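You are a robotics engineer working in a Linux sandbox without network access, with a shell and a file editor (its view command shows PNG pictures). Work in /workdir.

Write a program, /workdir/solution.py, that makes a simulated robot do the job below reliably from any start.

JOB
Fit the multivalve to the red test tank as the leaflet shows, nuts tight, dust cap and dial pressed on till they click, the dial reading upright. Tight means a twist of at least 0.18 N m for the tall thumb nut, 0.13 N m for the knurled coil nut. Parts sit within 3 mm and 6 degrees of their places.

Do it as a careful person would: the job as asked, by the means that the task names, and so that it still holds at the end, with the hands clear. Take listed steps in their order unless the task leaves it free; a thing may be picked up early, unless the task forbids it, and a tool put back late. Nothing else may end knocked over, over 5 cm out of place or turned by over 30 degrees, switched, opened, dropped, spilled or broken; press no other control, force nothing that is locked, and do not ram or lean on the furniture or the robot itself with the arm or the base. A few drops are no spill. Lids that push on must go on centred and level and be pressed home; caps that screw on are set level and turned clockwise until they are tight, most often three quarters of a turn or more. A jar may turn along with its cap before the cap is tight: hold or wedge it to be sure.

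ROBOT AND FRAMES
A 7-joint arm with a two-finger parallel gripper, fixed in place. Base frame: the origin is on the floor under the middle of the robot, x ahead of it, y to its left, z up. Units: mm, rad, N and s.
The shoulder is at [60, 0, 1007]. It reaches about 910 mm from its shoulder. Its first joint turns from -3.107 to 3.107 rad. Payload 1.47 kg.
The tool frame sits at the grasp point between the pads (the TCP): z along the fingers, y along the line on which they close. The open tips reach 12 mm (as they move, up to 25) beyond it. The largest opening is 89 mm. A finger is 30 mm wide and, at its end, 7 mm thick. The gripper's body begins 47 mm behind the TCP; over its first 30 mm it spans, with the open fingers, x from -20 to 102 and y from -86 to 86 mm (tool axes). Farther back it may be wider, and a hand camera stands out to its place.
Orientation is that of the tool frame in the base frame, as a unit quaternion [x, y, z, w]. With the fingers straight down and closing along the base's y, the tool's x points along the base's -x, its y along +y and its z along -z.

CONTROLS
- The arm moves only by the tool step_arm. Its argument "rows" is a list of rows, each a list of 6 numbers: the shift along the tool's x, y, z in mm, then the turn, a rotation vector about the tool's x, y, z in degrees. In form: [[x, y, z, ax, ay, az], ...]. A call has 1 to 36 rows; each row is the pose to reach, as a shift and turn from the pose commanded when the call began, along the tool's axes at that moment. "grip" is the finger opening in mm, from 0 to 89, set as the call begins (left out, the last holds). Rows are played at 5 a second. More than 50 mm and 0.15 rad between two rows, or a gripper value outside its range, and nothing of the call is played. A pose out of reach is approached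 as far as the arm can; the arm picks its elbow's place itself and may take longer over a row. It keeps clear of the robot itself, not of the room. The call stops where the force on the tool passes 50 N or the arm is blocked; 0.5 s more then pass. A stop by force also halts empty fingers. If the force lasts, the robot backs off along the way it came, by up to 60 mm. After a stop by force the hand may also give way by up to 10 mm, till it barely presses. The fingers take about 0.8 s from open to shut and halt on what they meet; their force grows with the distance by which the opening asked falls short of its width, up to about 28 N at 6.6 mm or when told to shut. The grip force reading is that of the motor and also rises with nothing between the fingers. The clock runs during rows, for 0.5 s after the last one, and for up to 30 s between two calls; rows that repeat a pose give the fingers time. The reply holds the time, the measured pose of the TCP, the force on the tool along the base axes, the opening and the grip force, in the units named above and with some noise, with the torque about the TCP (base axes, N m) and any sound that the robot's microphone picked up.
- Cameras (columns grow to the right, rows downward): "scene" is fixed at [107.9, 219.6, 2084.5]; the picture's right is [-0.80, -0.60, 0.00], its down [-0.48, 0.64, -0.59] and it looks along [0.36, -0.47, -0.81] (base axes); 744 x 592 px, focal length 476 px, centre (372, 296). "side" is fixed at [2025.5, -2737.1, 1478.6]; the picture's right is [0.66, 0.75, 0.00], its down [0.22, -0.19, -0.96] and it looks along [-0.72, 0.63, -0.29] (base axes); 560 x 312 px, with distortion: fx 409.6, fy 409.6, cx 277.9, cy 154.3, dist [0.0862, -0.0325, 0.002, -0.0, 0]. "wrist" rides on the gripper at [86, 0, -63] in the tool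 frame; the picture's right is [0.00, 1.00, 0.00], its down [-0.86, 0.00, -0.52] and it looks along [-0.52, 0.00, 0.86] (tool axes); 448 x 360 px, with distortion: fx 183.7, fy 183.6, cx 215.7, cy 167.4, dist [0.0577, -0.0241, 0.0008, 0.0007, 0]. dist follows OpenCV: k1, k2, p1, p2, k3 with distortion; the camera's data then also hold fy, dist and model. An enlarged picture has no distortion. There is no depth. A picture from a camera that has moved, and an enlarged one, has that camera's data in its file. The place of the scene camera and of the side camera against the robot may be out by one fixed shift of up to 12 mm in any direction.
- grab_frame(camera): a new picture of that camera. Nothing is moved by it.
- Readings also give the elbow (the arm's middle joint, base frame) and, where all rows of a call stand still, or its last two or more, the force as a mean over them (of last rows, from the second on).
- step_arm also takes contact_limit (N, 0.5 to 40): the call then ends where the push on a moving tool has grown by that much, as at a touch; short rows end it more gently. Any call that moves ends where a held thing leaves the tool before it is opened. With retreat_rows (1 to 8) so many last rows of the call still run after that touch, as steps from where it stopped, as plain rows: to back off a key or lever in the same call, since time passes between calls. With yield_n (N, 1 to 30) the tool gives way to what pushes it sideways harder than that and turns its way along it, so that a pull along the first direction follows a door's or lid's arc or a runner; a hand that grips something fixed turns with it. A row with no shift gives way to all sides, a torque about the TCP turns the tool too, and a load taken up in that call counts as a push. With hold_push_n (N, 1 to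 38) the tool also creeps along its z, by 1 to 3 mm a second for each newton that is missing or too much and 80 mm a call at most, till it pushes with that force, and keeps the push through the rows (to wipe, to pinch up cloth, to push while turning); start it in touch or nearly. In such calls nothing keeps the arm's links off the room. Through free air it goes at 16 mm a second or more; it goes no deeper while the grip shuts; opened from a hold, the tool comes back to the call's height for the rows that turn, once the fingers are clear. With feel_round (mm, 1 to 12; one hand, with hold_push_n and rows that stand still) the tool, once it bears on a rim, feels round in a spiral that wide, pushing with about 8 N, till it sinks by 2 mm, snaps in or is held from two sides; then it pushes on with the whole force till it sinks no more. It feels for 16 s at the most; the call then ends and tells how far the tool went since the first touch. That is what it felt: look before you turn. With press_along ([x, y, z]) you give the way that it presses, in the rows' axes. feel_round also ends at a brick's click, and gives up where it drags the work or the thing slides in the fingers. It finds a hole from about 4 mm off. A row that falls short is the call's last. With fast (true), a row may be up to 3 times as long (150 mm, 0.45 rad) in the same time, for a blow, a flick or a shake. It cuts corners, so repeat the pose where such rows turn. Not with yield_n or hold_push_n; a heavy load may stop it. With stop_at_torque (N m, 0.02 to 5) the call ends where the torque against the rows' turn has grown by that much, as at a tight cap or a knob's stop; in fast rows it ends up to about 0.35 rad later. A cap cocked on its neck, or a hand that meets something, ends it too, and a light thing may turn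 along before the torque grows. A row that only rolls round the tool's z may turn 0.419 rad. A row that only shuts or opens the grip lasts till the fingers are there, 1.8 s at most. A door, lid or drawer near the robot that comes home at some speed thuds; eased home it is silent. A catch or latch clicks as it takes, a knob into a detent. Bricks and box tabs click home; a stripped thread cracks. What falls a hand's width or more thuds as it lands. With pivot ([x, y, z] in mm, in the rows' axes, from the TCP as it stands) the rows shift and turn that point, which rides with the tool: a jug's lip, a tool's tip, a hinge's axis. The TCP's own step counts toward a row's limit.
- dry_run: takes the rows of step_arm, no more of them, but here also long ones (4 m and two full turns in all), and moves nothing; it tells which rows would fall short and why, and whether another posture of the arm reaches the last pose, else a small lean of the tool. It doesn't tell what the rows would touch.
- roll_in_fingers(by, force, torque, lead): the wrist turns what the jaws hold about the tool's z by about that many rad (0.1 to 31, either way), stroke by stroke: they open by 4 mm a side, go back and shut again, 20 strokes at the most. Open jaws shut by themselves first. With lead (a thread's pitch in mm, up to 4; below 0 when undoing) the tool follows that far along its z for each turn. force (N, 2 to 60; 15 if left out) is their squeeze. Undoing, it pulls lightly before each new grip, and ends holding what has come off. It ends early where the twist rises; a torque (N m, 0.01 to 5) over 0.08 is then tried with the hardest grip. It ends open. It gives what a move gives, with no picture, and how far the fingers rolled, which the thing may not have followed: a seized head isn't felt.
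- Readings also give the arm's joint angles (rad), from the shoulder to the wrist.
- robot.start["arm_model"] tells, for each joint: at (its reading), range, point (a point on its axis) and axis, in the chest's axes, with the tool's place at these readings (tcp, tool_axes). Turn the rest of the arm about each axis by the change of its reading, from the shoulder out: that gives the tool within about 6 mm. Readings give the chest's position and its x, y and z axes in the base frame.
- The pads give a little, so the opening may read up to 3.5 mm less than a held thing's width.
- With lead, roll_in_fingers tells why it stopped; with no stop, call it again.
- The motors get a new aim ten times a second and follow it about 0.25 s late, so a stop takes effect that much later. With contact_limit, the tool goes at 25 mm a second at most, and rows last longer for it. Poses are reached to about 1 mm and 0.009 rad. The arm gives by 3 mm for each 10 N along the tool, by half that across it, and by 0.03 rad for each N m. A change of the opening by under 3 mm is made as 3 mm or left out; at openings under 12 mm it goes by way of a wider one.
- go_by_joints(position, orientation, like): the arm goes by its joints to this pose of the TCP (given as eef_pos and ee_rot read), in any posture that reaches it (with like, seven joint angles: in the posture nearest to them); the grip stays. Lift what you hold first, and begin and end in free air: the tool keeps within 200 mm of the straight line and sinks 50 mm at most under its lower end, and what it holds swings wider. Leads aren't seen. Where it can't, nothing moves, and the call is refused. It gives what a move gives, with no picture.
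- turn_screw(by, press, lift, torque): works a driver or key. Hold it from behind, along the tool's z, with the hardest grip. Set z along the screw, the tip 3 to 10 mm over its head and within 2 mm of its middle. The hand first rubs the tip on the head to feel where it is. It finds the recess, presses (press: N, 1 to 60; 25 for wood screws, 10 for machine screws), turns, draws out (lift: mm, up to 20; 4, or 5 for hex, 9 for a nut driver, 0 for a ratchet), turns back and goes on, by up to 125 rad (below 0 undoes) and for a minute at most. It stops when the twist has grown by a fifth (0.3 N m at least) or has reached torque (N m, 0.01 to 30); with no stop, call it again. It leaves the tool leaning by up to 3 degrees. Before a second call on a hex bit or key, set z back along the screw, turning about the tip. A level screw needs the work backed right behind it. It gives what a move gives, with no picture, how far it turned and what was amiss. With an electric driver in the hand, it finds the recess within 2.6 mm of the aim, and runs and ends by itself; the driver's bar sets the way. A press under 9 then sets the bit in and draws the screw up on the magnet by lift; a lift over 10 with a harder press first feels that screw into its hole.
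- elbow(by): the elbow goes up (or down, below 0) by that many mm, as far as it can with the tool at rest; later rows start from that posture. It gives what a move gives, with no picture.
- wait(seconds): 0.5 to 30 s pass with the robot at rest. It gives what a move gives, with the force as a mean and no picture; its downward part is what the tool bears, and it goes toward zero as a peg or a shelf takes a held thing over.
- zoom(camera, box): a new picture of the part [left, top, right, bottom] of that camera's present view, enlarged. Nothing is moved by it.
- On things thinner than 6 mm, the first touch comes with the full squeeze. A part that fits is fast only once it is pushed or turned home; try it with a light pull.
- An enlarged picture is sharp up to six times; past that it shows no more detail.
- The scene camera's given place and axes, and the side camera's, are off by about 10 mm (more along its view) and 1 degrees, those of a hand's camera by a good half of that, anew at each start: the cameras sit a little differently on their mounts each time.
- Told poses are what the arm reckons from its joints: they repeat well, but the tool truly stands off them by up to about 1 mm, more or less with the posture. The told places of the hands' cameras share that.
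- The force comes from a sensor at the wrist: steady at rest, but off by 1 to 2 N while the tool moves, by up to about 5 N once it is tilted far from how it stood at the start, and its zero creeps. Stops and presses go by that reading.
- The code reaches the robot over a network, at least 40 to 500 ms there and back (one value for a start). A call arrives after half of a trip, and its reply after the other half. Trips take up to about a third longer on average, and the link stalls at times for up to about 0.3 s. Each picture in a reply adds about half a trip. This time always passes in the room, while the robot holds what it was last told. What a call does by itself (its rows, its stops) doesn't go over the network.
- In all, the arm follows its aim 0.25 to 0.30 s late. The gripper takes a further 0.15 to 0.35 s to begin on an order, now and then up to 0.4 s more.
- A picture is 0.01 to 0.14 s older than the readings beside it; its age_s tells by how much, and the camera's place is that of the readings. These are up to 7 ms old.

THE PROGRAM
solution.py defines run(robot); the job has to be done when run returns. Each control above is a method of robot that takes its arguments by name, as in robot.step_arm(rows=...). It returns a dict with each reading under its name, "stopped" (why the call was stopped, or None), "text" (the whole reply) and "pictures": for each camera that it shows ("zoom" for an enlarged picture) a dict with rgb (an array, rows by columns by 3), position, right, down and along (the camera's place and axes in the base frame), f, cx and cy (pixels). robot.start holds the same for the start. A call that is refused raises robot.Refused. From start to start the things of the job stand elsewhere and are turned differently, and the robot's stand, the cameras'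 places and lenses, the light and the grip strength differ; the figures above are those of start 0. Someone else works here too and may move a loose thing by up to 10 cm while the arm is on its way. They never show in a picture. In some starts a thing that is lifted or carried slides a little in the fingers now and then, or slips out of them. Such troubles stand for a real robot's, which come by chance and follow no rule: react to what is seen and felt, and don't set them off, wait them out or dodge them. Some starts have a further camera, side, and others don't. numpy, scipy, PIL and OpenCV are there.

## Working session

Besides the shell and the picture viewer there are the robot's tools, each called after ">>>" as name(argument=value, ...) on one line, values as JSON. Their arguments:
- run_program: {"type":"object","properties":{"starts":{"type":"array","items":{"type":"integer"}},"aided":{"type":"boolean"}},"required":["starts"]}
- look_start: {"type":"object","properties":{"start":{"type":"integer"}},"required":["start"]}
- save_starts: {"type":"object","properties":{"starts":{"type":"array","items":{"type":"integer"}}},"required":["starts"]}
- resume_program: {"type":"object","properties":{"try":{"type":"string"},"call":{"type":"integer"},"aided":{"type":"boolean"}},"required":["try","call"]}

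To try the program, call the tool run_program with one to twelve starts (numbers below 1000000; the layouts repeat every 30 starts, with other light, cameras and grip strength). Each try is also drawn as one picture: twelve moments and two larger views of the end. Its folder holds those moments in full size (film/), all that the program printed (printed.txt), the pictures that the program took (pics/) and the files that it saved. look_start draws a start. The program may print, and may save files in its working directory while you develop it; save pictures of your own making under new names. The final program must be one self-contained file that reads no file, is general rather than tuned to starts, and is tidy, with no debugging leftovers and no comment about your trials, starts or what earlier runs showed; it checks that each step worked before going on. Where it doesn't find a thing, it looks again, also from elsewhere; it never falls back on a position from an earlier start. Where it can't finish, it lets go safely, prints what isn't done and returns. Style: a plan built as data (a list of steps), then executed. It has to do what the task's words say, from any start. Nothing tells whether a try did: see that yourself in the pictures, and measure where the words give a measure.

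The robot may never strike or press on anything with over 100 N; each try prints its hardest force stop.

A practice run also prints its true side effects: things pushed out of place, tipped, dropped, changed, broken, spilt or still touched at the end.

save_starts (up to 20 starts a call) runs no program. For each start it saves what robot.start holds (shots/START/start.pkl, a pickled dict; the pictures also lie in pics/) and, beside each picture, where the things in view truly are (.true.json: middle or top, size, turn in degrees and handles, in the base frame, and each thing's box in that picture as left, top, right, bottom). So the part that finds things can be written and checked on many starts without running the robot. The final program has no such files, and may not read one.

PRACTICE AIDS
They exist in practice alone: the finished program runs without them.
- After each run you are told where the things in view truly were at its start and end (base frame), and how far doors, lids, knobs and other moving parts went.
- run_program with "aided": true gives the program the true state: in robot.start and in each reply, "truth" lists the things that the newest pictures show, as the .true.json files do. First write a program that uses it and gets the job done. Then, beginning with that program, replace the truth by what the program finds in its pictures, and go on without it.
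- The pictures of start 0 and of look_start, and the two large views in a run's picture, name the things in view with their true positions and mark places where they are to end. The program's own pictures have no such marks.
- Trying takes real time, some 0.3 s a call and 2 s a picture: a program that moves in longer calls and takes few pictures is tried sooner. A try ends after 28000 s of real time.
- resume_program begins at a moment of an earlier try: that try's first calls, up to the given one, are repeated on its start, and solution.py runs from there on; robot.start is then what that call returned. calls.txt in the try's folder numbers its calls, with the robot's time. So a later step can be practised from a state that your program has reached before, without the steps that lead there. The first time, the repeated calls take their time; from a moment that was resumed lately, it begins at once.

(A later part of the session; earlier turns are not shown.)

```bash
cd /workdir && cat src/70_finding* src/75_scout*
```

```text
# ---------------------------------------------------------------- finding things

def find_leaflet(picture, tank):
    """The pose of the leaflet, whose white margin stands out from what lies round it."""
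    foot = np.arange(-200, 201, 20.0)
    rise = np.arange(15, 160, 20.0)
    inside = np.vstack([np.c_[foot, 0 * foot, 0 * foot + 4], *(np.c_[0 * rise + x, 0 * rise, rise] for x in (-206, 206))])
    outward = np.vstack([np.tile(-Z, (len(foot), 1)), np.tile(-X, (len(rise), 1)), np.tile(X, (len(rise), 1))])
    light = np.log(picture.smooth.min(2) + 10)
    best, reach = np.array([45.0, 170.0, 0.0]), np.array([130.0, 100.0, 24.0])
    for step in (np.array([10.0, 5.0, 2.0]), np.array([3.0, 1.5, 0.6])):
        x, y, yaw = choices(*[b + np.arange(-r, r + 0.1, s) for b, r, s in zip(best, reach, step)])
        poses = tank @ shift(x, y, -TANK_HEIGHT) @ turn(Z, yaw * DEG) @ LEAFLET_LEAN
        inner, outer = (picture.project(apply(poses, inside + outward * away)) for away in (0, 11))
        contrast = np.clip(sample(light, inner) - sample(light, outer), -0.1, 0.3) * picture.shows(inner)
        k = contrast.sum(1).argmax()
        best, reach = np.array([x[k], y[k], yaw[k]]), 2 * step
    return poses[k]


class TopView:
    """A picture laid out on the bench's top, with each cell's colour against the bare top."""

    def __init__(self, picture, bench, points, solids):
        self.picture, self.points = picture, points
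        self.step = length(points[0, 1] - points[0, 0])
        pixels = picture.project(points)
        free = picture.shows(pixels, 3) & bench.covers(points, -4)
        free[free] = ~picture.hides(points[free], solids, 2.0)
        self.free = ndimage.binary_erosion(free, iterations=2, border_value=1)
        logs = np.log(sample(picture.smooth if self.step < 2 else picture.rgb.astype(np.float32), pixels) + 8)
        usual = np.median(logs[self.free], 0) if self.free.any() else np.zeros(3)
        logs = np.where(self.free[..., None], logs - usual, 0)
        bare = cv2.medianBlur(np.clip(logs * 80 + 128, 0, 255).astype(np.uint8), int(36 / self.step) * 2 + 1)
        tint = logs - (bare - 128.0) / 80
        self.brass = logs[..., :2].min(2) - logs[..., 2] > 0.45
        red, green, blue = tint.transpose(2, 0, 1)
        self.light = tint.mean(2)
        self.colours = {"yellow": (np.minimum(red, green) - blue > 0.45) & (red > green),
                        "blue": blue - red > 0.4, "green": green - np.maximum(red, blue) > 0.2}
        self.busy = np.sqrt(self.blurred((self.light - self.blurred(self.light, 3)) ** 2, 3))
        chroma = length(tint - self.light[..., None])
        self.odd = np.minimum(np.max([np.abs(self.light) / 0.5, chroma / 0.3, self.busy / 0.12], 0), 1) * self.free

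    @classmethod
    def round(cls, picture, bench, point, solids):
        """The view of the patch on which a part at that point shows."""
        x, y = np.meshgrid(np.arange(-55.0, 56), np.arange(-55.0, 56))
        middle = picture.on_level(picture.project(point), bench.level)[0]
        return cls(picture, bench, middle + np.stack([x, y, 0 * x], -1), solids)

    def blurred(self, values, radius):
        return cv2.GaussianBlur(values.astype(np.float32), (0, 0), radius / self.step)

    def covered(self, shape, pose, grow=0.0):
        flat = self.points.reshape(-1, 3)
        return hidden_by(shape, pose, self.picture.eye, flat, grow).reshape(self.free.shape)

    def patch(self, mask):
        """The middle and the area of the mask's largest patch."""
        labels, _ = ndimage.label(ndimage.binary_closing(mask, iterations=int(8 / self.step)))
        sizes = np.bincount(labels[labels > 0], minlength=1)
        return self.points[labels == sizes.argmax()].mean(0), sizes.max() * self.step ** 2

    def spots(self):
        """Places where something small stands out from the bench, the clearest first."""
        strength = self.blurred(self.odd, 5) / (self.blurred(self.free, 5) * 0.7 + 0.3)
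        found = []
        while strength.max() > 0.58 and len(found) < 14:
            point = self.points.reshape(-1, 3)[strength.argmax()]
            for _ in range(4):
                weights = self.odd ** 3 * (length(self.points - point) < 26) + 1e-9
                point = (self.points * weights[..., None]).sum((0, 1)) / weights.sum()
            strength[length(self.points - self.points.reshape(-1, 3)[strength.argmax()]) < 15] = 0
            strength[length(self.points - point) < 27] = 0
            if all(length(point - other) > 12 for other in found):
                found.append(point)
        return found

    def likeness(self, kind, pose):
        """How well the cells that a part would cover agree with its looks; about 1 at best."""
        inside = self.covered(kind.shape, pose, -0.5) & self.free
        beside = self.covered(kind.shape, pose, 7.0) & ~self.covered(kind.shape, pose, 2.5) & self.free
        if inside.sum() < 60:
            return -1.0
        share = {name: mask[inside].mean() for name, mask in self.colours.items()}
        light, apart = self.light[inside], self.odd[inside].mean() - self.odd[beside].sum() / (beside.sum() + 1)
        if kind.colour != "grey":
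            return apart + min(share[kind.colour], 0.6) - 0.3 - 2 * (share[kind.colour] < 0.25)
        if share["yellow"] + share["blue"] + share["green"] > 0.3:
            return -1.0
        if kind is GAUGE and axis(pose)[2] > 0.7:
            return apart + min(face_match(self.picture, pose), 0.7) * 2 - 1
        shine = np.percentile(light, 90) - np.median(light) + np.percentile(light, 95)
        return apart + np.clip(shine if kind is NUT else -shine, -0.3, 0.2)


def face_match(picture, poses):
    """For each pose of the dial, how well the picture agrees with the scale and letters on its face."""
    x, y = grid(0.8, 16, 16).T
    x, y = (values[np.hypot(x, y) < 15.5] for values in (x, y))
    scale = (np.abs(np.hypot(x, y + 3) - 11.2) < 2.85) & (np.abs(np.arctan2(x, y + 3)) < 80 * DEG)
    ink = scale + 0.5 * ((np.abs(x) < 8.5) & (np.abs(y + 9.3) < 3)) + 1.0 * (np.hypot(x, y + 3) < 2)
    points = apply(poses, np.c_[x, y, 0 * x + GAUGE.height])
    shown = ~picture.hides(points.reshape(-1, 3)).reshape(points.shape[:-1])
    dark = -sample(picture.smooth, picture.project(points)).min(-1)
    dark, ink = (values - (values * shown).sum(-1, keepdims=True) / (shown.sum(-1, keepdims=True) + 1e-9)
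                 for values in (dark, ink))
    return dot(unit(dark * shown), unit(ink * shown))


def upended(kind, pose):
    """The pose that fills the same room with the part's ends swapped."""
    return pose @ shift(0, 0, kind.height) @ turn(Y, np.pi)


def resting_poses(kind):
    """Lists of poses in which a part can rest with its middle over the origin, one for each attitude."""
    lying = shift(0, 0, kind.radius) @ turn(Z, circle(24)) @ turn(Y, np.pi / 2) @ shift(0, 0, -kind.height / 2)
    if kind is SEAL:
        return [[np.eye(4)], [shift(0, 0, HOLDER.height)]]
    if kind is HOLDER:
        return [turn(Z, circle(40)[:20])]
    if kind in (MAGNET, KNOB):
        return [[np.eye(4)], lying]
    return [[np.eye(4)], [upended(kind, np.eye(4))], lying]


def resting_slack(kind, pose):
    """The slack of a part on the bench: free along the top, tight in height and tilt."""
    up = np.abs(pose[2, :3])
    return np.r_[4 - 3.6 * up / up.max(), np.where(up[:2] > 0.5, 0.15, 0.02), 0.08 * (kind in (BODY, HOLDER))]


def plug_fit(pictures, poses, solids):
    """The coil's pose, among turns of the given ones about their axes, with the plug best borne out."""
    def fit(pose):
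        others = [*solids, (COIL[:1], pose)]
        support = np.concatenate([match_edges(picture, COIL[1:], pose, others, 1.0, 0.8).support
                                  for picture in pictures])
        return Fit(pose, support.sum() / (len(support) + 1e-9), len(support))

    best = max((fit(pose @ turn(Z, spin)) for pose in poses for spin in circle(72)), key=lambda f: f.evidence)
    return max((fit(best.pose @ turn(Z, spin * DEG)) for spin in range(-4, 5)), key=lambda f: f.evidence)


def dial_turned(picture, pose, reach):
    """The dial's pose, turned about its axis by up to reach degrees to where its face agrees best."""
    for spins in (np.arange(-reach, reach + 1, 6), np.arange(-6, 6.1, 0.5)):
        poses = pose @ turn(Z, spins * DEG)
        pose = poses[face_match(picture, poses).argmax()]
    return pose


def with_its_turn(picture, kind, pose, solids):
    """The pose of a keyed part with its turn about its own axis made out."""
    if kind is MAGNET:
        return plug_fit([picture], [pose, upended(kind, pose)], solids).pose
    if kind is GAUGE and axis(pose) @ unit(picture.eye - place(pose)) > 0.3:
        return dial_turned(picture, pose, 180)
    return pose


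def fit_upright(picture, shape, point, solids):
    """Fits a large upright thing of any yaw near the point."""
    tries = search([picture], shape, shift(point) @ turn(Z, circle(40)), grid(3, 27, 27, 0), 3, solids, keep=4)
    return max((refine([picture], shape, pose, (6, 6, 1, 0.01, 0.01, 0.1), solids, (4, 3, 2, 1.2, 0.8))
                for _, pose in tries), key=lambda fit: fit.evidence)


@dataclass
class Sighting:
    kind: Kind
    pose: np.ndarray
    score: float


def identify(picture, bench, point, solids, kinds):
    """What lies on the bench near the point and how, the likeliest reading first."""
    view = TopView.round(picture, bench, point, solids)
    near = length(view.points - view.points[55, 55]) < 45
    spots = [spot for spot in view.spots() if length(spot - view.points[55, 55]) < 32]
    sightings = []
    for kind in kinds:
        if kind.colour == "grey":
            spot = min(spots, key=lambda spot: length(spot - view.points[55, 55]), default=None)
        else:
            cells = view.points[view.colours[kind.colour] & near]
            spot = cells.mean(0) if len(cells) > (300 if kind is SEAL else 120) else None
        if spot is None:
            continue
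        shape = kind.shape[:1] if kind is MAGNET else kind.shape
        for poses in resting_poses(kind):
            middle = picture.on_level(picture.project(spot), bench.level + middle_of(shape, poses[0])[2])[0]
            poses = shift(middle[0], middle[1], bench.level) @ np.array(poses)
            step = 2.5 if kind is HOLDER else 1.5
            tries = search([picture], shape, poses, grid(step, 6 * step, 6 * step, 0), step, solids, keep=3)
            fit = max((refine([picture], shape, pose, resting_slack(kind, pose), solids, (1.2 * step, 1.2, 0.8, 0.6))
                       for _, pose in tries), key=lambda fit: fit.evidence)
            if kind.colour == "grey" and fit.quality > 0.25:
                fit = locate(picture, shape, fit.pose, grid(0.75, 4.5, 4.5, 0), resting_slack(kind, fit.pose), solids)
            pose = with_its_turn(picture, kind, fit.pose, solids)
            score = view.likeness(kind, pose) + fit.quality + 0.4 * np.tanh(fit.evidence / 50)
            sightings.append(Sighting(kind, pose, score))
    return sorted(sightings, key=lambda sighting: -sighting.score)


class Scout:
    """Takes the camera to places with a clear view, and keeps the bench's list of things true."""

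    def __init__(self, arm, eye, bench, wanted):
        self.arm, self.eye, self.bench = arm, eye, bench
        self.wanted = list(wanted)
        x, y = np.meshgrid(*(np.arange(low, high, 2.0) for low, high in zip(*WORK_AREA)))
        self.cells = apply(bench.tank, np.stack([x, y, 0 * x - TANK_HEIGHT], -1))
        self.seen = np.zeros(x.shape, bool)
        self.focus = place(bench.tank)
        self.dismissed = []

    def lookouts(self, point, radius, distance, slant, side=None, without=()):
        """Tool poses with a clear view of a ball round the point, the most convenient first.

        slant is the wished angle of the view from straight down, side its wished heading.
        """
        arm, eye = self.arm, self.eye
        slants, sides, scales, leans, yaws = choices(
            np.unique(np.maximum(slant + np.array([-15, 0, 15, 30]) * DEG, 0)), circle(8), (1, 1.35),
            np.array([0, 16, 32, 48]) * DEG, np.arange(-135, 136, 30) * DEG)
        keep = (slants > 0) | (sides == 0)
        slants, sides, scales, leans, yaws = (values[keep] for values in (slants, sides, scales, leans, yaws))
        eyes = point + axis(turn(Z, sides) @ turn(Y, slants)) * distance * scales[:, None]
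        tools = turn(Z, arm.bearing(point)) @ turn(Y, -leans) @ pointing_down(yaws)
        tools = put_at(tools, eyes - apply(tools, place(eye.on_hand)))
        seen = unit(dot(inverse(tools @ eye.on_hand)[:, :3, :3], (point - eyes)[:, None]))
        spread = np.arctan(radius / distance / scales)
        framed = ((np.arctan2(seen[:, 1], seen[:, 2]) - spread > -42 * DEG) & (seen[:, 1] < 0.1)
                  & (np.abs(np.arctan2(seen[:, 0], seen[:, 2])) + spread < 48 * DEG))
        cost = (arm.posture(tools).strain + np.abs(slants - slant) / (12 * DEG) + 3 * (scales - 1) + leans
                + 0.3 * length(gap(arm.aim, tools)[:, 3:]) + np.abs(seen[:, 0]) + np.where(framed, 0, np.inf))
        if side is not None:
            cost += 1.5 * np.abs(wrap(sides - side))
        order = np.argsort(cost)[:300]
        order = order[np.isfinite(cost[order])]
        room, height = self.bench.clearance(tools[order], arm.opening, self.bench.solids())
        order = order[(room > 12) & (height > 20)][:80]
        targets = point + 0.6 * min(radius, 30) * np.array([0 * X, X, -X, Y, -Y])
        for k in order:
            blockers = self.bench.solids(*without) + [(hand_in_view(round(arm.opening)), tools[k])]
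            cost[k] += 8 * np.any([hidden_by(*solid, eyes[k], targets, 0) for solid in blockers], 0).mean()
        return tools[order[np.argsort(cost[order])]]

    def visit(self, point, radius, distance, slant=0.0, side=None, without=()):
        """Goes to a place with a view of the point; tells whether there was a way."""
        return any(self.bench.travel(tool) for tool in self.lookouts(point, radius, distance, slant, side, without)[:12])

    def overview(self):
        """Looks over the whole work place from high above."""
        arm, bench = self.arm, self.bench
        arm.grip(0)
        arm.go(arm.line(arm.aim, self.eye.viewpoint(apply(bench.tank, (0, -20, -TANK_HEIGHT)), 0, 26 * DEG, 420)))
        picture = self.eye.wide()
        bench.add(LEAFLET, find_leaflet(picture, bench.tank))
        self.take_stock(picture)

    def missing(self):
        return {kind for kind in self.wanted if self.wanted.count(kind) > len(self.bench.parts([kind]))}

    def forget(self, point):
        """Something is gone from the point, so its surroundings have to be seen anew."""
        self.focus = point
        self.seen &= length(self.cells - point) > 200
        self.dismissed = [other for other in self.dismissed if length(other - point) > 60]

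    def top_view(self, picture):
        return TopView(picture, self.bench, self.cells, self.bench.solids(*self.bench.parts()))

    def take_stock(self, picture):
        """Strikes off the parts that a wide picture shows to be gone, and examines what is new in it."""
        bench = self.bench
        view = self.top_view(picture)
        if BODY in self.missing() and self.note_valve(view):
            view = self.top_view(picture)
        rays = self.cells - picture.eye
        sharp = view.free & (length(rays) < 620) & (unit(rays)[..., 2] < -0.6)
        for part in bench.parts():
            cells = view.covered(part.shape, part.pose, -1)
            if (cells & sharp).sum() > 0.6 * cells.sum() and view.odd[cells & sharp].mean() < 0.3:
                bench.things.remove(part)
                self.forget(part.middle)
        self.seen |= sharp
        for spot in view.spots():
            point = picture.on_level(picture.project(spot), bench.level + 10)[0]
            known = any(distance_to(thing.shape, thing.pose, point) < 8 for thing in bench.things if thing.kind)
            doubts = sum(length(point - other) < 20 for other in self.dismissed)
            if known or doubts > 1 or not (self.missing() or length(point - self.focus) < 100):
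                continue
            if not self.examine(point):
                self.dismissed.append(point)
                self.seen &= (length(self.cells - spot) > 18) | (doubts > 0)

    def note_valve(self, view):
        """Lists the valve and its stand, if the view shows them."""
        bench, picture = self.bench, view.picture
        spot, area = view.patch(view.brass)
        if area < 2500:
            return False
        point = picture.on_level(picture.project(spot), bench.level + TANK_HEIGHT)[0]
        fit = fit_upright(self.eye.close(point, 105), VALVE, point, bench.solids())
        if fit.quality > 0.42:
            bench.add(VALVE, fit.pose, BODY)
            bench.add(VALVE_STAND, raised(fit.pose, -TANK_HEIGHT))
        return fit.quality > 0.42

    def examine(self, point):
        """Lists anew what lies at the point, from an enlarged picture; returns it, if it is made out."""
        bench = self.bench
        picture = self.eye.close(point, 42)
        bench.things = [thing for thing in bench.things
                        if thing.kind not in SMALL_KINDS or length(thing.middle - point) > 20]
        kinds = [kind for kind in SMALL_KINDS if kind in self.wanted]
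        for _ in range(2):
            stand = [] if bench.parts([HOLDER]) else [HOLDER]
            sightings = identify(picture, bench, point, bench.solids(), kinds + stand)
            if not sightings or sightings[0].score < 1.3:
                break
            thing = bench.add(sightings[0].kind.shape, sightings[0].pose, sightings[0].kind)
            if thing.kind is not SEAL:
                return thing if kinds else bench.things[-2]
            kinds, point = [], thing.middle
        return None if kinds else bench.things[-1]

    def search(self, done):
        """Looks at the unseen patches of the bench, those near the focus first, until done."""
        bench = self.bench
        flat = self.cells.reshape(-1, 3)
        for _ in range(16):
            if done():
                return
            taken = bench.distance(flat + 8 * Z, bench.solids(), 10).reshape(self.seen.shape) < 6
            unseen = (~self.seen & ~taken).astype(np.float32)
            worth = ((cv2.GaussianBlur(unseen, (0, 0), 3) > 0.6) * np.sqrt(cv2.GaussianBlur(unseen, (0, 0), 15))
                     * np.exp(-length(self.cells - self.focus) / 100))
            if worth.max() == 0:
                return
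            point = flat[worth.argmax()]
            if self.visit(point, 70, 250):
                self.take_stock(self.eye.wide())
            self.seen |= length(self.cells - point) < 45

    def inspect(self, part):
        """Looks at a part and its neighbours from close by; returns it as it lies now, if it is there."""
        bench, kind, self.focus = self.bench, part.kind, part.middle
        if not self.visit(part.middle, *((90, 230) if kind is BODY else (36, 170)), without=[part]):
            raise Setback(f"there is no way to look at the {kind.name}")
        picture = self.eye.wide()
        self.take_stock(picture)
        for other in bench.parts():
            rim = apply(other.pose, hull_of(other.shape))
            shown = picture.shows(picture.project(rim)) & ~picture.hides(rim, bench.solids(other))
            if other is part or (length(other.middle - part.middle) < 85 and shown.mean() > 0.85):
                self.examine(other.middle)
        part = next((other for other in bench.parts([kind]) if length(other.middle - self.focus) < 30), None)
        if part and (kind is MAGNET or (kind in (CAP, GAUGE) and abs(axis(part.pose)[2]) < 0.5)):
            side = heading(part.pose[:3, 1] if abs(axis(part.pose)[2]) > 0.5 else axis(part.pose))
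            if self.visit(part.middle, 36, 150, 40 * DEG, side, without=[part]):
                part = self.examine(part.middle)
        return part if part and part.kind is kind else None

    def find(self, kind):
        """A loose part of the kind, freshly measured."""
        self.arm.grip(0)
        surveys = 2
        for _ in range(6):
            self.search(lambda: self.bench.parts([kind]))
            listed = min(self.bench.parts([kind]), key=lambda part: length(part.middle - self.focus), default=None)
            if listed is None:
                surveys -= 1
                if not surveys:
                    break
                self.seen[:], self.dismissed = False, []
            elif part := self.inspect(listed):
                return part
            else:
                self.forget(listed.middle)
        raise Missing(f"the {kind.name} was not found")
```

```bash
cd /workdir && cat src/80_planner* dev/trace.py dev/rec.py dev/pr.sh dev/ed.py dev/build.py dev/core.py dev/lk.py
```

```text
# ---------------------------------------------------------------- choosing grasps

SPINS = turn(Z, circle(24))
RING_WALL = (21.3, 12.0)
REGRASP_COST = 5.0


@dataclass
class Grasps:
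    """Ways to take a part, by sort (rows) and by spin about its axis (columns).

    tools holds the tool's poses in the part's frame; final marks those that can mount it.
    """
    tools: np.ndarray
    widths: np.ndarray
    costs: np.ndarray
    final: np.ndarray


def grasp_family(frames, widths, costs, final, tilt, along, depth):
    """Grasps that close along the frames' y, with the frames' origin at along and depth on the pads."""
    widths = np.broadcast_to(widths, (len(tilt), len(SPINS)))
    tips = np.array([tip_reach(width) for width in widths[0]])
    tools = frames @ turn(Y, tilt)[:, None] @ shift(-along[:, None], 0, depth[:, None] - tips)
    return tools, widths, np.broadcast_to(costs, widths.shape), np.broadcast_to(final[:, None], widths.shape)


@lru_cache(maxsize=None)
def grasps_of(kind):
    level = SPINS @ turn(X, np.pi)
    if kind is SEAL:
        zero = np.zeros(1)
        frames = raised(level, 1.7) @ shift(0, RING_WALL[0], 0)
        return Grasps(*grasp_family(frames, RING_WALL[1], 0.0, zero == 0, zero, zero, zero))

    tilt, along, depth = choices(wrap(circle(48)), (-13, -10, -5, 0, 5, 10, 13), (4.5, 6, 8, 10, 13, 17, 22.5))
    band = np.linspace(-0.5, 0.5, 21) * np.ptp(kind.band)
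    across, back = along[:, None] + np.outer(np.sin(tilt), band), depth[:, None] + np.outer(np.cos(tilt), band)
    covered = ((np.abs(across) < 13.5) & (back > 2.3) & (back < 36)).mean(1) * np.ptp(kind.band)
    share = np.minimum(covered / min(np.ptp(kind.band), 11.0), 1)
    tilt, along, depth, share = (values[share > 0.45] for values in (tilt, along, depth, share))
    costs = (3 * (1 - share) + 30 * np.maximum(0.7 - share, 0) + (along / 16) ** 2)[:, None]
    frames, widths = raised(level, np.mean(kind.band)), 2 * kind.radius
    if kind is MAGNET:
        sides = apply(inverse(frames), hull_of(COIL))[..., 1]
        frames, widths = frames @ shift(0, (sides.max(1) + sides.min(1)) / 2, 0), np.ptp(sides, axis=1)
        costs = costs + np.select([np.abs(SPINS[:, 0, 0]) > 0.99, np.abs(SPINS[:, 0, 0]) < 0.3], [0, 1], 7)
    final = (np.abs(tilt) + np.abs(along) < 0.01) if kind in (NUT, KNOB) else np.abs(tilt) < 60 * DEG
    families = [grasp_family(frames, widths, costs, final, tilt, along, depth)]
    if kind is not BODY:
        along, depth = choices((-8.0, -4.0, 0.0, 4.0, 8.0), (3.5, 7.0))
        frames = raised(SPINS, kind.height / 2) @ turn(X, np.pi / 2)
        families.append(grasp_family(frames, kind.height, 1 + (along[:, None] / 10) ** 2, depth < 0, 0 * along, along, depth))
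    return Grasps(*(np.concatenate(values) for values in zip(*families)))


@dataclass
class Station:
    """A pose for a part, with the height of the straight stroke into it and out of it.

    At a threaded seat the fingers will sweep all round, and the hand may lean a little to reach it.
    """
    pose: np.ndarray
    stroke: float = 28.0
    final: bool = False
    threaded: bool = False


@dataclass
class Move:
    """A grasp (the tool's pose in the part's frame) and the station to which it takes the part."""
    grasp: np.ndarray
    width: float
    station: Station


class Planner:
    """Finds grasps that suit both the place where a part lies and the place where it is to go."""

    def __init__(self, arm, bench):
        self.arm, self.bench = arm, bench

    def within_reach(self, tools, station):
        """The tool poses, leant about the station's axis at the stroke's end where a thread needs that."""
        if not station.threaded:
            return tools
        high = raised(tools.reshape(-1, 4, 4), station.stroke)
        pivots = apply(inverse(tools.reshape(-1, 4, 4)), place(station.pose)[None])[:, 0]
        return raised(self.arm.leaning(high, pivots, FULL_STRETCH - 2), -station.stroke).reshape(tools.shape)

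    def rate(self, tools, widths, station, solids, wanted=True):
        """Costs of tool poses (sorts by spins) at a station; infinite where a pose is not possible."""
        lean = between(axis(tools), -Z)
        usable = wanted & (lean < 58 * DEG)
        tools, lean = self.within_reach(tools[usable], station), lean[usable]
        widths = np.broadcast_to(widths, usable.shape)[usable].round()
        strain = (0.5 * (self.arm.posture(tools).strain + self.arm.posture(raised(tools, station.stroke)).strain)
                  + (lean / (40 * DEG)) ** 2 + (tools[:, 2, 1] / 0.25) ** 2)
        if station.threaded:
            extra = between(axis(tools), -Z) / DEG
            strain += np.where(extra < 5.1, (extra / 2) ** 2, np.inf)
        crowding = np.zeros(len(tools))
        for width in np.unique(widths):
            chosen = np.flatnonzero(np.isfinite(strain) & (widths == width))
            opening = min(width + (12 if station.threaded else 6), 89)
            for batch in np.array_split(chosen, len(chosen) // 500 + 1) if len(chosen) else ():
                room, height = self.bench.clearance(tools[batch], opening, solids, width=width)
                crowding[batch] = np.where((room > -0.5) & (height > 1.4), 14 * np.exp(-np.maximum(room, -1) / 1.8)
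                                           + 3 * np.exp(-np.abs(height) / 1.2), np.inf)
        costs = np.stack([np.full(usable.shape, np.inf), np.zeros(usable.shape)])
        costs[:, usable] = strain, crowding
        return costs[0] + (costs[1].max(-1, keepdims=True) if station.threaded else costs[1])

    def costs_at(self, part, station, wanted=True):
        grasps = grasps_of(part.kind)
        wanted = wanted & (grasps.final | (not station.final))
        return self.rate(station.pose @ grasps.tools, grasps.widths, station, self.bench.solids(part), wanted)

    def costs_to_take(self, part):
        """The costs of the grasps where the part lies; the valve may also be in the hand's way itself."""
        grasps = grasps_of(part.kind)
        costs = self.costs_at(part, Station(part.pose, 70.0 if part.kind is BODY else 28.0)) + grasps.costs
        if part.kind is BODY:
            chosen = np.argwhere(np.isfinite(costs))
            for batch in np.array_split(chosen, len(chosen) // 500 + 1) if len(chosen) else ():
                room, _ = self.bench.clearance(part.pose @ grasps.tools[tuple(batch.T)], 89, [(part.shape, part.pose)])
                costs[tuple(batch.T)] += np.where(room > 2.5, 0, np.inf)
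        return costs

    def free_spots(self, point, *without):
        """A few free places on the bench within easy reach, those near the point first."""
        bench = self.bench
        x, y = choices(*(np.arange(low + 55, high - 55, 12.0) for low, high in zip(*WORK_AREA)))
        spots = apply(bench.tank, np.c_[x, y, 0 * x - TANK_HEIGHT])[y < 130]
        room = bench.distance(spots + 10 * Z, bench.solids(*without), 90)
        cost = (length(spots - point) / 150 + length(spots - place(bench.tank)) / 300 + ((90 - room) / 28) ** 2
                + ((length((spots - self.arm.shoulder)[:, :2]) - 500) / 130) ** 2 + np.where(room > 38, 0, np.inf))
        for _ in range(3):
            if np.isfinite(cost.min()):
                yield spots[cost.argmin()]
                cost[length(spots - spots[cost.argmin()]) < 60] = np.inf

    def moves(self, part, goal, direct=True):
        """Moves that take the part to the goal or to a better place for taking it anew, the best first."""
        kind, grasps = part.kind, grasps_of(part.kind)
        here, there = self.costs_to_take(part), self.costs_at(part, goal)
        options = [(here + (there if kind.keyed else there.min(1, keepdims=True)) + (0 if direct else np.inf), goal)]
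        sorts = np.isfinite(here).any(1, keepdims=True)

        def add(station, onward):
            costs = self.costs_at(part, station, sorts).min(1, keepdims=True)
            options.append((here + costs + REGRASP_COST + onward, station))

        def best():
            return min(costs.min() for costs, _ in options)

        from_upright = (there + grasps.costs).min() + 1
        least = here.min() + from_upright + REGRASP_COST
        for spot in self.free_spots(part.middle, part) if kind is not BODY else ():
            if best() < least + REGRASP_COST + 8 * (len(options) > 1) - 4:
                break
            upright = Station(shift(spot))
            add(upright, from_upright)
            if kind is SEAL or best() < least + REGRASP_COST + 7:
                continue
            slanted = np.abs(np.abs(axis(grasps.tools)[..., 2]) - 0.7) < 0.15
            standing = self.costs_at(part, upright, slanted).min(1, keepdims=True) + grasps.costs
            lying = [Station(shift(spot) @ pose) for pose in resting_poses(kind)[-1][::2]]
            onward = [(self.costs_at(part, station, np.isfinite(standing)) + standing).min() for station in lying]
            for k in np.argsort(onward)[:3]:
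                add(lying[k], onward[k] + REGRASP_COST + from_upright)
        while np.isfinite(best()):
            costs, station = min(options, key=lambda option: option[0].min())
            index = np.unravel_index(costs.argmin(), costs.shape)
            yield Move(grasps.tools[index], grasps.widths[index], station)
            costs[dot(grasps.tools[..., :3, :3], grasps.tools[index][:3, :3]).sum(-1) > 1 + 2 * np.cos(17 * DEG)] = np.inf


# dev instrumentation
import sys as _sys
_T={'robot':None,'fitter':None,'t0':time.time(),'looks':[]}
def note(*a):
    r=_T['robot']; last=next((x[2] for x in r.log[::-1] if 'time' in x[2]),{})
    print('[%d t%.0f]'%(len(r.log)-1,last.get('time',0)),*a)
def _wrap(cls,name,after):
    f=getattr(cls,name)
    def g(self,*a,**k):
        out=f(self,*a,**k); after(self,out,*a,**k); return out
    setattr(cls,name,g)
def _tk(p): return apply(inverse(_T['fitter'].bench.tank),p).round().astype(int)[:2].tolist()
_refine,_locate,_identify=refine,locate,identify
def terr(shape,pose,tool=None):
    if shape in(VALVE,TANK): return ''
    tr=next((x[2].get('truth') for x in _T['robot'].log[::-1] if x[0]=='zoom'),None)
    if not tr: return ''
    m=middle_of(shape,pose); o=min(tr,key=lambda o:length(np.array(o['centre'])-m)); d=np.array(o['centre'])-m
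    if tool is not None: d=d@tool[:3,:3]
    return 'TRUE-EST %s tilt %d/%.0f'%(d.round(1),o['tilt'],between(axis(pose),Z)/DEG)+(' yaw %.0f'%(wrap(o['yaw']*DEG-yaw_of(pose))/DEG) if shape in(DIAL,COIL) else '')
def refine(pictures,shape,prior,*a,**k):
    f=_refine(pictures,shape,prior,*a,**k); who=_sys._getframe(1).f_code.co_name
    if who=='sight_seat': note('  base q%.2f n%d'%(f.quality,f.count),rel(prior,f.pose))
    return f
def locate(picture,shape,pose,*a,**k):
    f=_locate(picture,shape,pose,*a,**k); who=_sys._getframe(1).f_code.co_name
    if who in('reach_round','check'): note('  %s q%.2f n%d'%(who,f.quality,f.count),rel(pose,f.pose).round(1),terr(shape,f.pose))
    return f
def identify(picture,bench,point,solids,kinds):
    S=_identify(picture,bench,point,solids,kinds)
    if S and S[0].score>1.0: note('  see',apply(inverse(bench.tank),point).round().astype(int)[:2].tolist(),[(x.kind.name,round(float(axis(x.pose)[2])),round(float(x.score),2)) for x in S[:2]]); return S
_look=Hand.look
def look(self,picture):
    h=self.held; ok=_look(self,picture); tool=picture.tool; c=(0,0,np.mean(self.part.kind.band))
    note('  in hand',apply(self.held,c)-apply(h,c),turn_of(self.held@inverse(h))/DEG,'q%.2f'%_refine([picture],self.part.shape,tool@self.held,(.01,)*6,self.bench.solids(),(0.6,)).quality,terr(self.part.shape,tool@self.held,tool))
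    _T['looks'].append(dict(k=len(_T['robot'].log)-1,kind=self.part.kind.name,before=h,after=self.held,solids=[(next(k for k,v in globals().items() if v is a),b) for a,b in self.bench.solids()]))
    return ok
Hand.look=look
_take=Hand.take
def take(self,part,move):
    tool=part.pose@move.grasp; st=move.station
    note('take',part.kind.name,_tk(part.middle),'lean %.0f'%(between(axis(tool),-Z)/DEG),'w%.0f'%move.width,'->','goal' if st.final else (_tk(place(st.pose)),round(float(axis(st.pose)[2]))))
    ok=_take(self,part,move); note('  took' if ok else '  no way',self.arm.opening); return ok
Hand.take=take
_wrap(Hand,'let_go',lambda s,o,*a: note('  let go',_tk(o.middle)))
_lower=Arm.lower
def lower(self,end,*a):
    z=self.force; t=_lower(self,end,*a); note('  lower',t,'left',place(self.pose)-place(end),'dF',self.force-z); return t
Arm.lower=lower
_wrap(Arm,'trim',lambda s,o,pose: note('  trim',rel(pose,s.pose)))
_wrap(Arm,'push',lambda s,o,f,zero: note('  push',f,s.force-zero,'z %.1f'%place(s.pose)[2]))
_wrap(Arm,'call',lambda s,o,c,**k: note('  call',c,{a:b for a,b in k.items() if a in('hold_push_n','feel_round','by')},o[:60],place(s.pose),s.force))
_wrap(Fitter,'thread_holds',lambda s,o,zero: note('  holds',o,np.array(_T['robot'].log[-2][2].get('mean force'))-zero))
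_wrap(Fitter,'twist_home',lambda s,o,w: note('  twist',o))
_wrap(Scout,'visit',lambda s,o,p,r,d,*a,**k: note('visit',_tk(p),d,o))
_follow=Arm.follow
def follow(self,poses,*a,**k):
    o=_follow(self,poses,*a,**k)
    if o=='it fell short': note('  SHORT',rel(poses[-1],self.pose),'at',place(self.pose),self.reply['joint angles'],self.force)
    return o
Arm.follow=follow
_travel=Bench.travel
def travel(self,end,load=None):
    o=_travel(self,end,load)
    if not o: note('  no travel',_T['robot'].log[-1][0],_T['robot'].log[-1][2]['text'][:150] if _T['robot'].log[-1][0]=='dry_run' else '')
    return o
Bench.travel=travel
_attempt=Fitter.attempt
def attempt(self,step):
    note('=====',step.name,'real %.0f'%(time.time()-_T['t0']))
    _T['fitter']=self
    st=dict(call=len(_T['robot'].log)-1,mount=self.eye.mount.copy(),tank=self.bench.tank,aim=self.arm.aim,first=_T['start0'],
        things=[(next(k for k,v in globals().items() if v is t.shape),t.pose,t.kind and t.kind.name) for t in self.bench.things],
        mounted={PLAN.index(k):self.bench.things.index(v) for k,v in self.mounted.items()},seen=self.scout.seen.copy())
    pickle.dump(st,open('state%d.pkl'%PLAN.index(step),'wb'))
    return _attempt(self,step)
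Fitter.attempt=attempt
_over=Scout.overview
def overview(self):
    _T['fitter']=type('F',(),{'bench':self.bench})(); _over(self)
Scout.overview=overview
_run=run
def resume(robot,folder,index):
    st=pickle.load(open('/workdir/runs/%s/state%d.pkl'%(folder,index),'rb')); now=robot.start; robot.start=_T['start0']=st['first']
    f=Fitter.__new__(Fitter); f.arm=arm=Arm(robot); f.eye=eye=Eye(robot,arm); eye.mount[:]=st['mount']
    if 'eef_pos' in now: arm._take(now)
    else: arm._take(robot.wait(seconds=0.5))
    arm.aim=st['aim']; f.bench=bench=Bench(arm,st['tank']); kinds={k.name:k for k in SMALL_KINDS+(BODY,HOLDER)}
    bench.things=[Thing(globals()[n],p,kinds.get(k)) for n,p,k in st['things']]
    f.mounted={PLAN[k]:bench.things[v] for k,v in st['mounted'].items()}; f.base=f.mounted.get(PLAN[1],bench.things[0]); f.stray=None
    f.scout=Scout(arm,eye,bench,[s.kind for s in PLAN[index:]]); f.scout.seen=st['seen']; f.planner=Planner(arm,bench); f.hand=Hand(arm,eye,bench,f.planner); _T['fitter']=f
    for step in PLAN[index:RESUME[2] if len(RESUME)>2 else None]:
        if not f.attempt(step): break
RESUME=None
def run(robot):
    robot=_T['robot']=Rec(robot); _T['start0']=robot.start
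    try: _run(robot) if RESUME is None else resume(robot,*RESUME[:2])
    except Exception: traceback.print_exc(file=_sys.stdout)
    finally: note('end real %.0f'%(time.time()-_T['t0'])); robot.dump(); pickle.dump(dict(looks=_T['looks'],mount=_T['fitter'].eye.mount if hasattr(_T['fitter'],'eye') else None),open('meta.pkl','wb'))
import pickle, time, traceback
np.set_printoptions(precision=2, suppress=True, linewidth=160)
KNOWN=['mean force','time','eef_pos','ee_rot','contact_force','ft_torque','opening','finger_force','joint angles','elbow',"joints allow a turn about the tool's z of",'chest position','chest axes','truth']
LIMITS=[800,1500]
class Rec:
    """Records all calls of a run."""
    def __init__(s, robot):
        s._r = robot; s.t0 = time.time(); s.start = robot.start; s.Refused = robot.Refused; s.log = [('start', {}, robot.start)]
    def __getattr__(s, name):
        def call(**kw):
            if len(s.log) > LIMITS[0] or time.time() - s.t0 > LIMITS[1]: raise SystemError('dev abort')
            r = getattr(s._r, name)(**kw)
            s.log.append((name, kw, r if name in ('zoom', 'grab_frame') else {k: v for k, v in r.items() if k != 'pictures'}))
            extra = [l for l in r['text'].split('\n') if l.split(':')[0] not in KNOWN and 'every row is in reach' not in l and 'changed by as much' not in l and 'stops so far' not in l]
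            if extra and name not in ('zoom', 'grab_frame'): print('   !!', len(s.log) - 1, name, [e[:200] for e in extra])
            return r
        return call
    def dump(s): pickle.dump(s.log, open('log.pkl', 'wb'))
def say(arm, t=''):
    r = arm.reply; print(t, 't', r['time'], 'p', r['eef_pos'], 'F', arm.force, 'T', r['ft_torque'], 'w', r['opening'], r['finger_force'])
def truth_of(robot, name):
    for _, _, r in robot.log[::-1]:
        t = [o for o in r.get('truth') or [] if o['name'] == name]
        if t: return t
def rel(a, b):
    g = gap(a, b); return np.r_[g[:3], g[3:] / DEG]
R=$(ls -d /workdir/runs/$1* | tail -1); grep -v '!!.*stopped in row\|stops so far\|!!.*dry_run' $R/printed.txt | sed 's/"stopped in row.*"//; s/  */ /g; s/\[ /[/g' | cut -c1-${4:-200} | sed -n "${2:-1},${3:-60}p"
def sub(path, old, new):
    s=open('/workdir/'+path).read()
    assert s.count(old)==1, (path, s.count(old), old[:70])
    open('/workdir/'+path,'w').write(s.replace(old,new))
def block(path, start, stop, new):
    s=open('/workdir/'+path).read()
    assert s.count(start)==1, (path, s.count(start), start)
    a=s.index(start); b=s.index(stop,a+1) if stop else len(s)
    open('/workdir/'+path,'w').write(s[:a]+new+s[b:])
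import glob,sys
src=''.join(open(f).read() for f in sorted(glob.glob('/workdir/src/*.py')))
for f in sys.argv[1:]: src+='\n\n'+open(f).read()
open('/workdir/solution.py','w').write(src.rstrip('\n')+'\n')
import glob,os
_src=''.join(open(f).read() for f in sorted(glob.glob('/workdir/src/*.py')))
exec(compile(_src,'core_src','exec'))
import pickle
from PIL import Image, ImageDraw
def tool_of(d):
    T=np.eye(4); T[:3,3]=d['tool'][0]; T[:3,:3]=d['tool'][1]; return T
def overlay(pic,items,others=(),zoom=1,spacing=1.5):
    im=cv2.resize(pic.rgb,None,fx=zoom,fy=zoom,interpolation=cv2.INTER_CUBIC).copy()
    for shape,pose in items:
        _,px,_=visible_edges(pic,shape,pose,others,spacing)
        for u,v in px: cv2.circle(im,(int(round((u+.5)*zoom-.5)),int(round((v+.5)*zoom-.5))),0 if zoom<2 else 1,(255,0,255),-1)
    return im
def sheet(ims,out,cols=4):
    h=max(i.shape[0] for i in ims); w=max(i.shape[1] for i in ims)
    W=np.zeros((h*((len(ims)+cols-1)//cols),w*cols,3),np.uint8)
    for k,i in enumerate(ims): W[(k//cols)*h:(k//cols)*h+i.shape[0],(k%cols)*w:(k%cols)*w+i.shape[1]]=i
    Image.fromarray(W).save(out)
np.set_printoptions(precision=2,suppress=True,linewidth=160)
class R: pass
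def load(run):
    log=pickle.load(open(run+'/log.pkl','rb')); r=R(); r.start=log[0][2]; arm=Arm(r); eye=Eye(r,arm); pics=[]
    for k,(name,kw,rep) in enumerate(log):
        if name in('zoom','grab_frame'):
            p=Picture(rep['pictures']['zoom' if name=='zoom' else kw['camera']],eye.mount,arm.pose,arm.opening); p.k=k; p.kind=name; p.truth=rep.get('truth'); pics.append(p)
        elif name!='dry_run': arm._take(rep)
    return log,arm,eye,pics
import json
def things_of(i): return json.load(open(f'/workdir/shots/{i}/pics/000_scene.true.json'))['things']
def true_tank(i):
    t=[o for o in things_of(i) if o['name']=='multivalve'][0]
    return shift(t['centre'][0],t['centre'][1],810)@turn(Z*t['yaw']*DEG)@shift(-213.5,-40,0)
NAME2SHAPE={'valve coil':COIL,'tall thumb nut':THUMB_NUT,'dust cap':DUST_CAP,'level dial':DIAL,'knurled coil nut':COIL_NUT}
def datasets():
    for run in sorted(glob.glob('/workdir/runs/02[67]_*')):
        m=pickle.load(open(run+'/meta.pkl','rb'))
        if len(m['looks'])<10: continue
        log,arm,eye,pics=load(run); eye.mount[:]=m['mount']
        yield run.split('start')[1],m,arm,eye,{p.k:p for p in pics}
def true_pose(o,level):
    if o['tilt']>45: return shift(*o['centre'][:2],level+12.6)@turn(Z,o['yaw']*DEG+np.pi)@turn(Y,np.pi/2)@shift(0,0,-17.5)
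    return shift(*o['centre'][:2],level)@turn(Z,o['yaw']*DEG)@shift(0,-2*(o['name']=='valve coil'),0)
NAME2KIND={'valve coil':MAGNET,'tall thumb nut':NUT,'dust cap':CAP,'level dial':GAUGE,'knurled coil nut':KNOB,'seal ring':SEAL,'multivalve':BODY}
def bench_of(m,arm):
    tank=m['tank']; bench=Bench(arm,tank)
    bench.add(VALVE, tank @ shift(210, 40, 0)); bench.add(VALVE_STAND, tank @ shift(210, 40, -70)); bench.add(RING_STAND, tank @ shift(145, -120, -70)); bench.add(LEAFLET,m['leaflet'])
    return bench
import sys,glob; sys.path.insert(0,'/workdir/dev')
from core import *
run=glob.glob('/workdir/runs/'+sys.argv[1]+'*')[0]
log,arm,eye,pics=load(run); m=pickle.load(open(run+'/meta.pkl','rb')); eye.mount[:]=m['mount']; pics={p.k:p for p in pics}
K={k.name:k for k in SMALL_KINDS+(BODY,)}; ims=[]
for L in m['looks']:
    if L['k'] in map(int,sys.argv[2:]):
        p=pics[L['k']]; sol=[(globals()[n],q) for n,q in L['solids']]; kind=K[L['kind']]
        p.rgb=(255*(p.rgb/255.)**0.7).astype(np.uint8)
        c=p.project(middle_of(kind.shape,p.tool@L['before']))*2; h=int(max(radius_of(kind.shape)*1.25*p.scale_at(place(p.tool))*2,150))
        for pose in (L['before'],L['after']):
            im=overlay(p,[(kind.shape,p.tool@pose)]+[s for s in sol if s[0] is VALVE],sol,zoom=2,spacing=1.0)
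            im=cv2.getRectSubPix(im,(2*h,2*h),(float(c[0]),float(c[1]))); ims.append(cv2.resize(im,(480,480),interpolation=cv2.INTER_AREA if h>240 else cv2.INTER_CUBIC))
sheet(ims,'/tmp/a.png',4)
```

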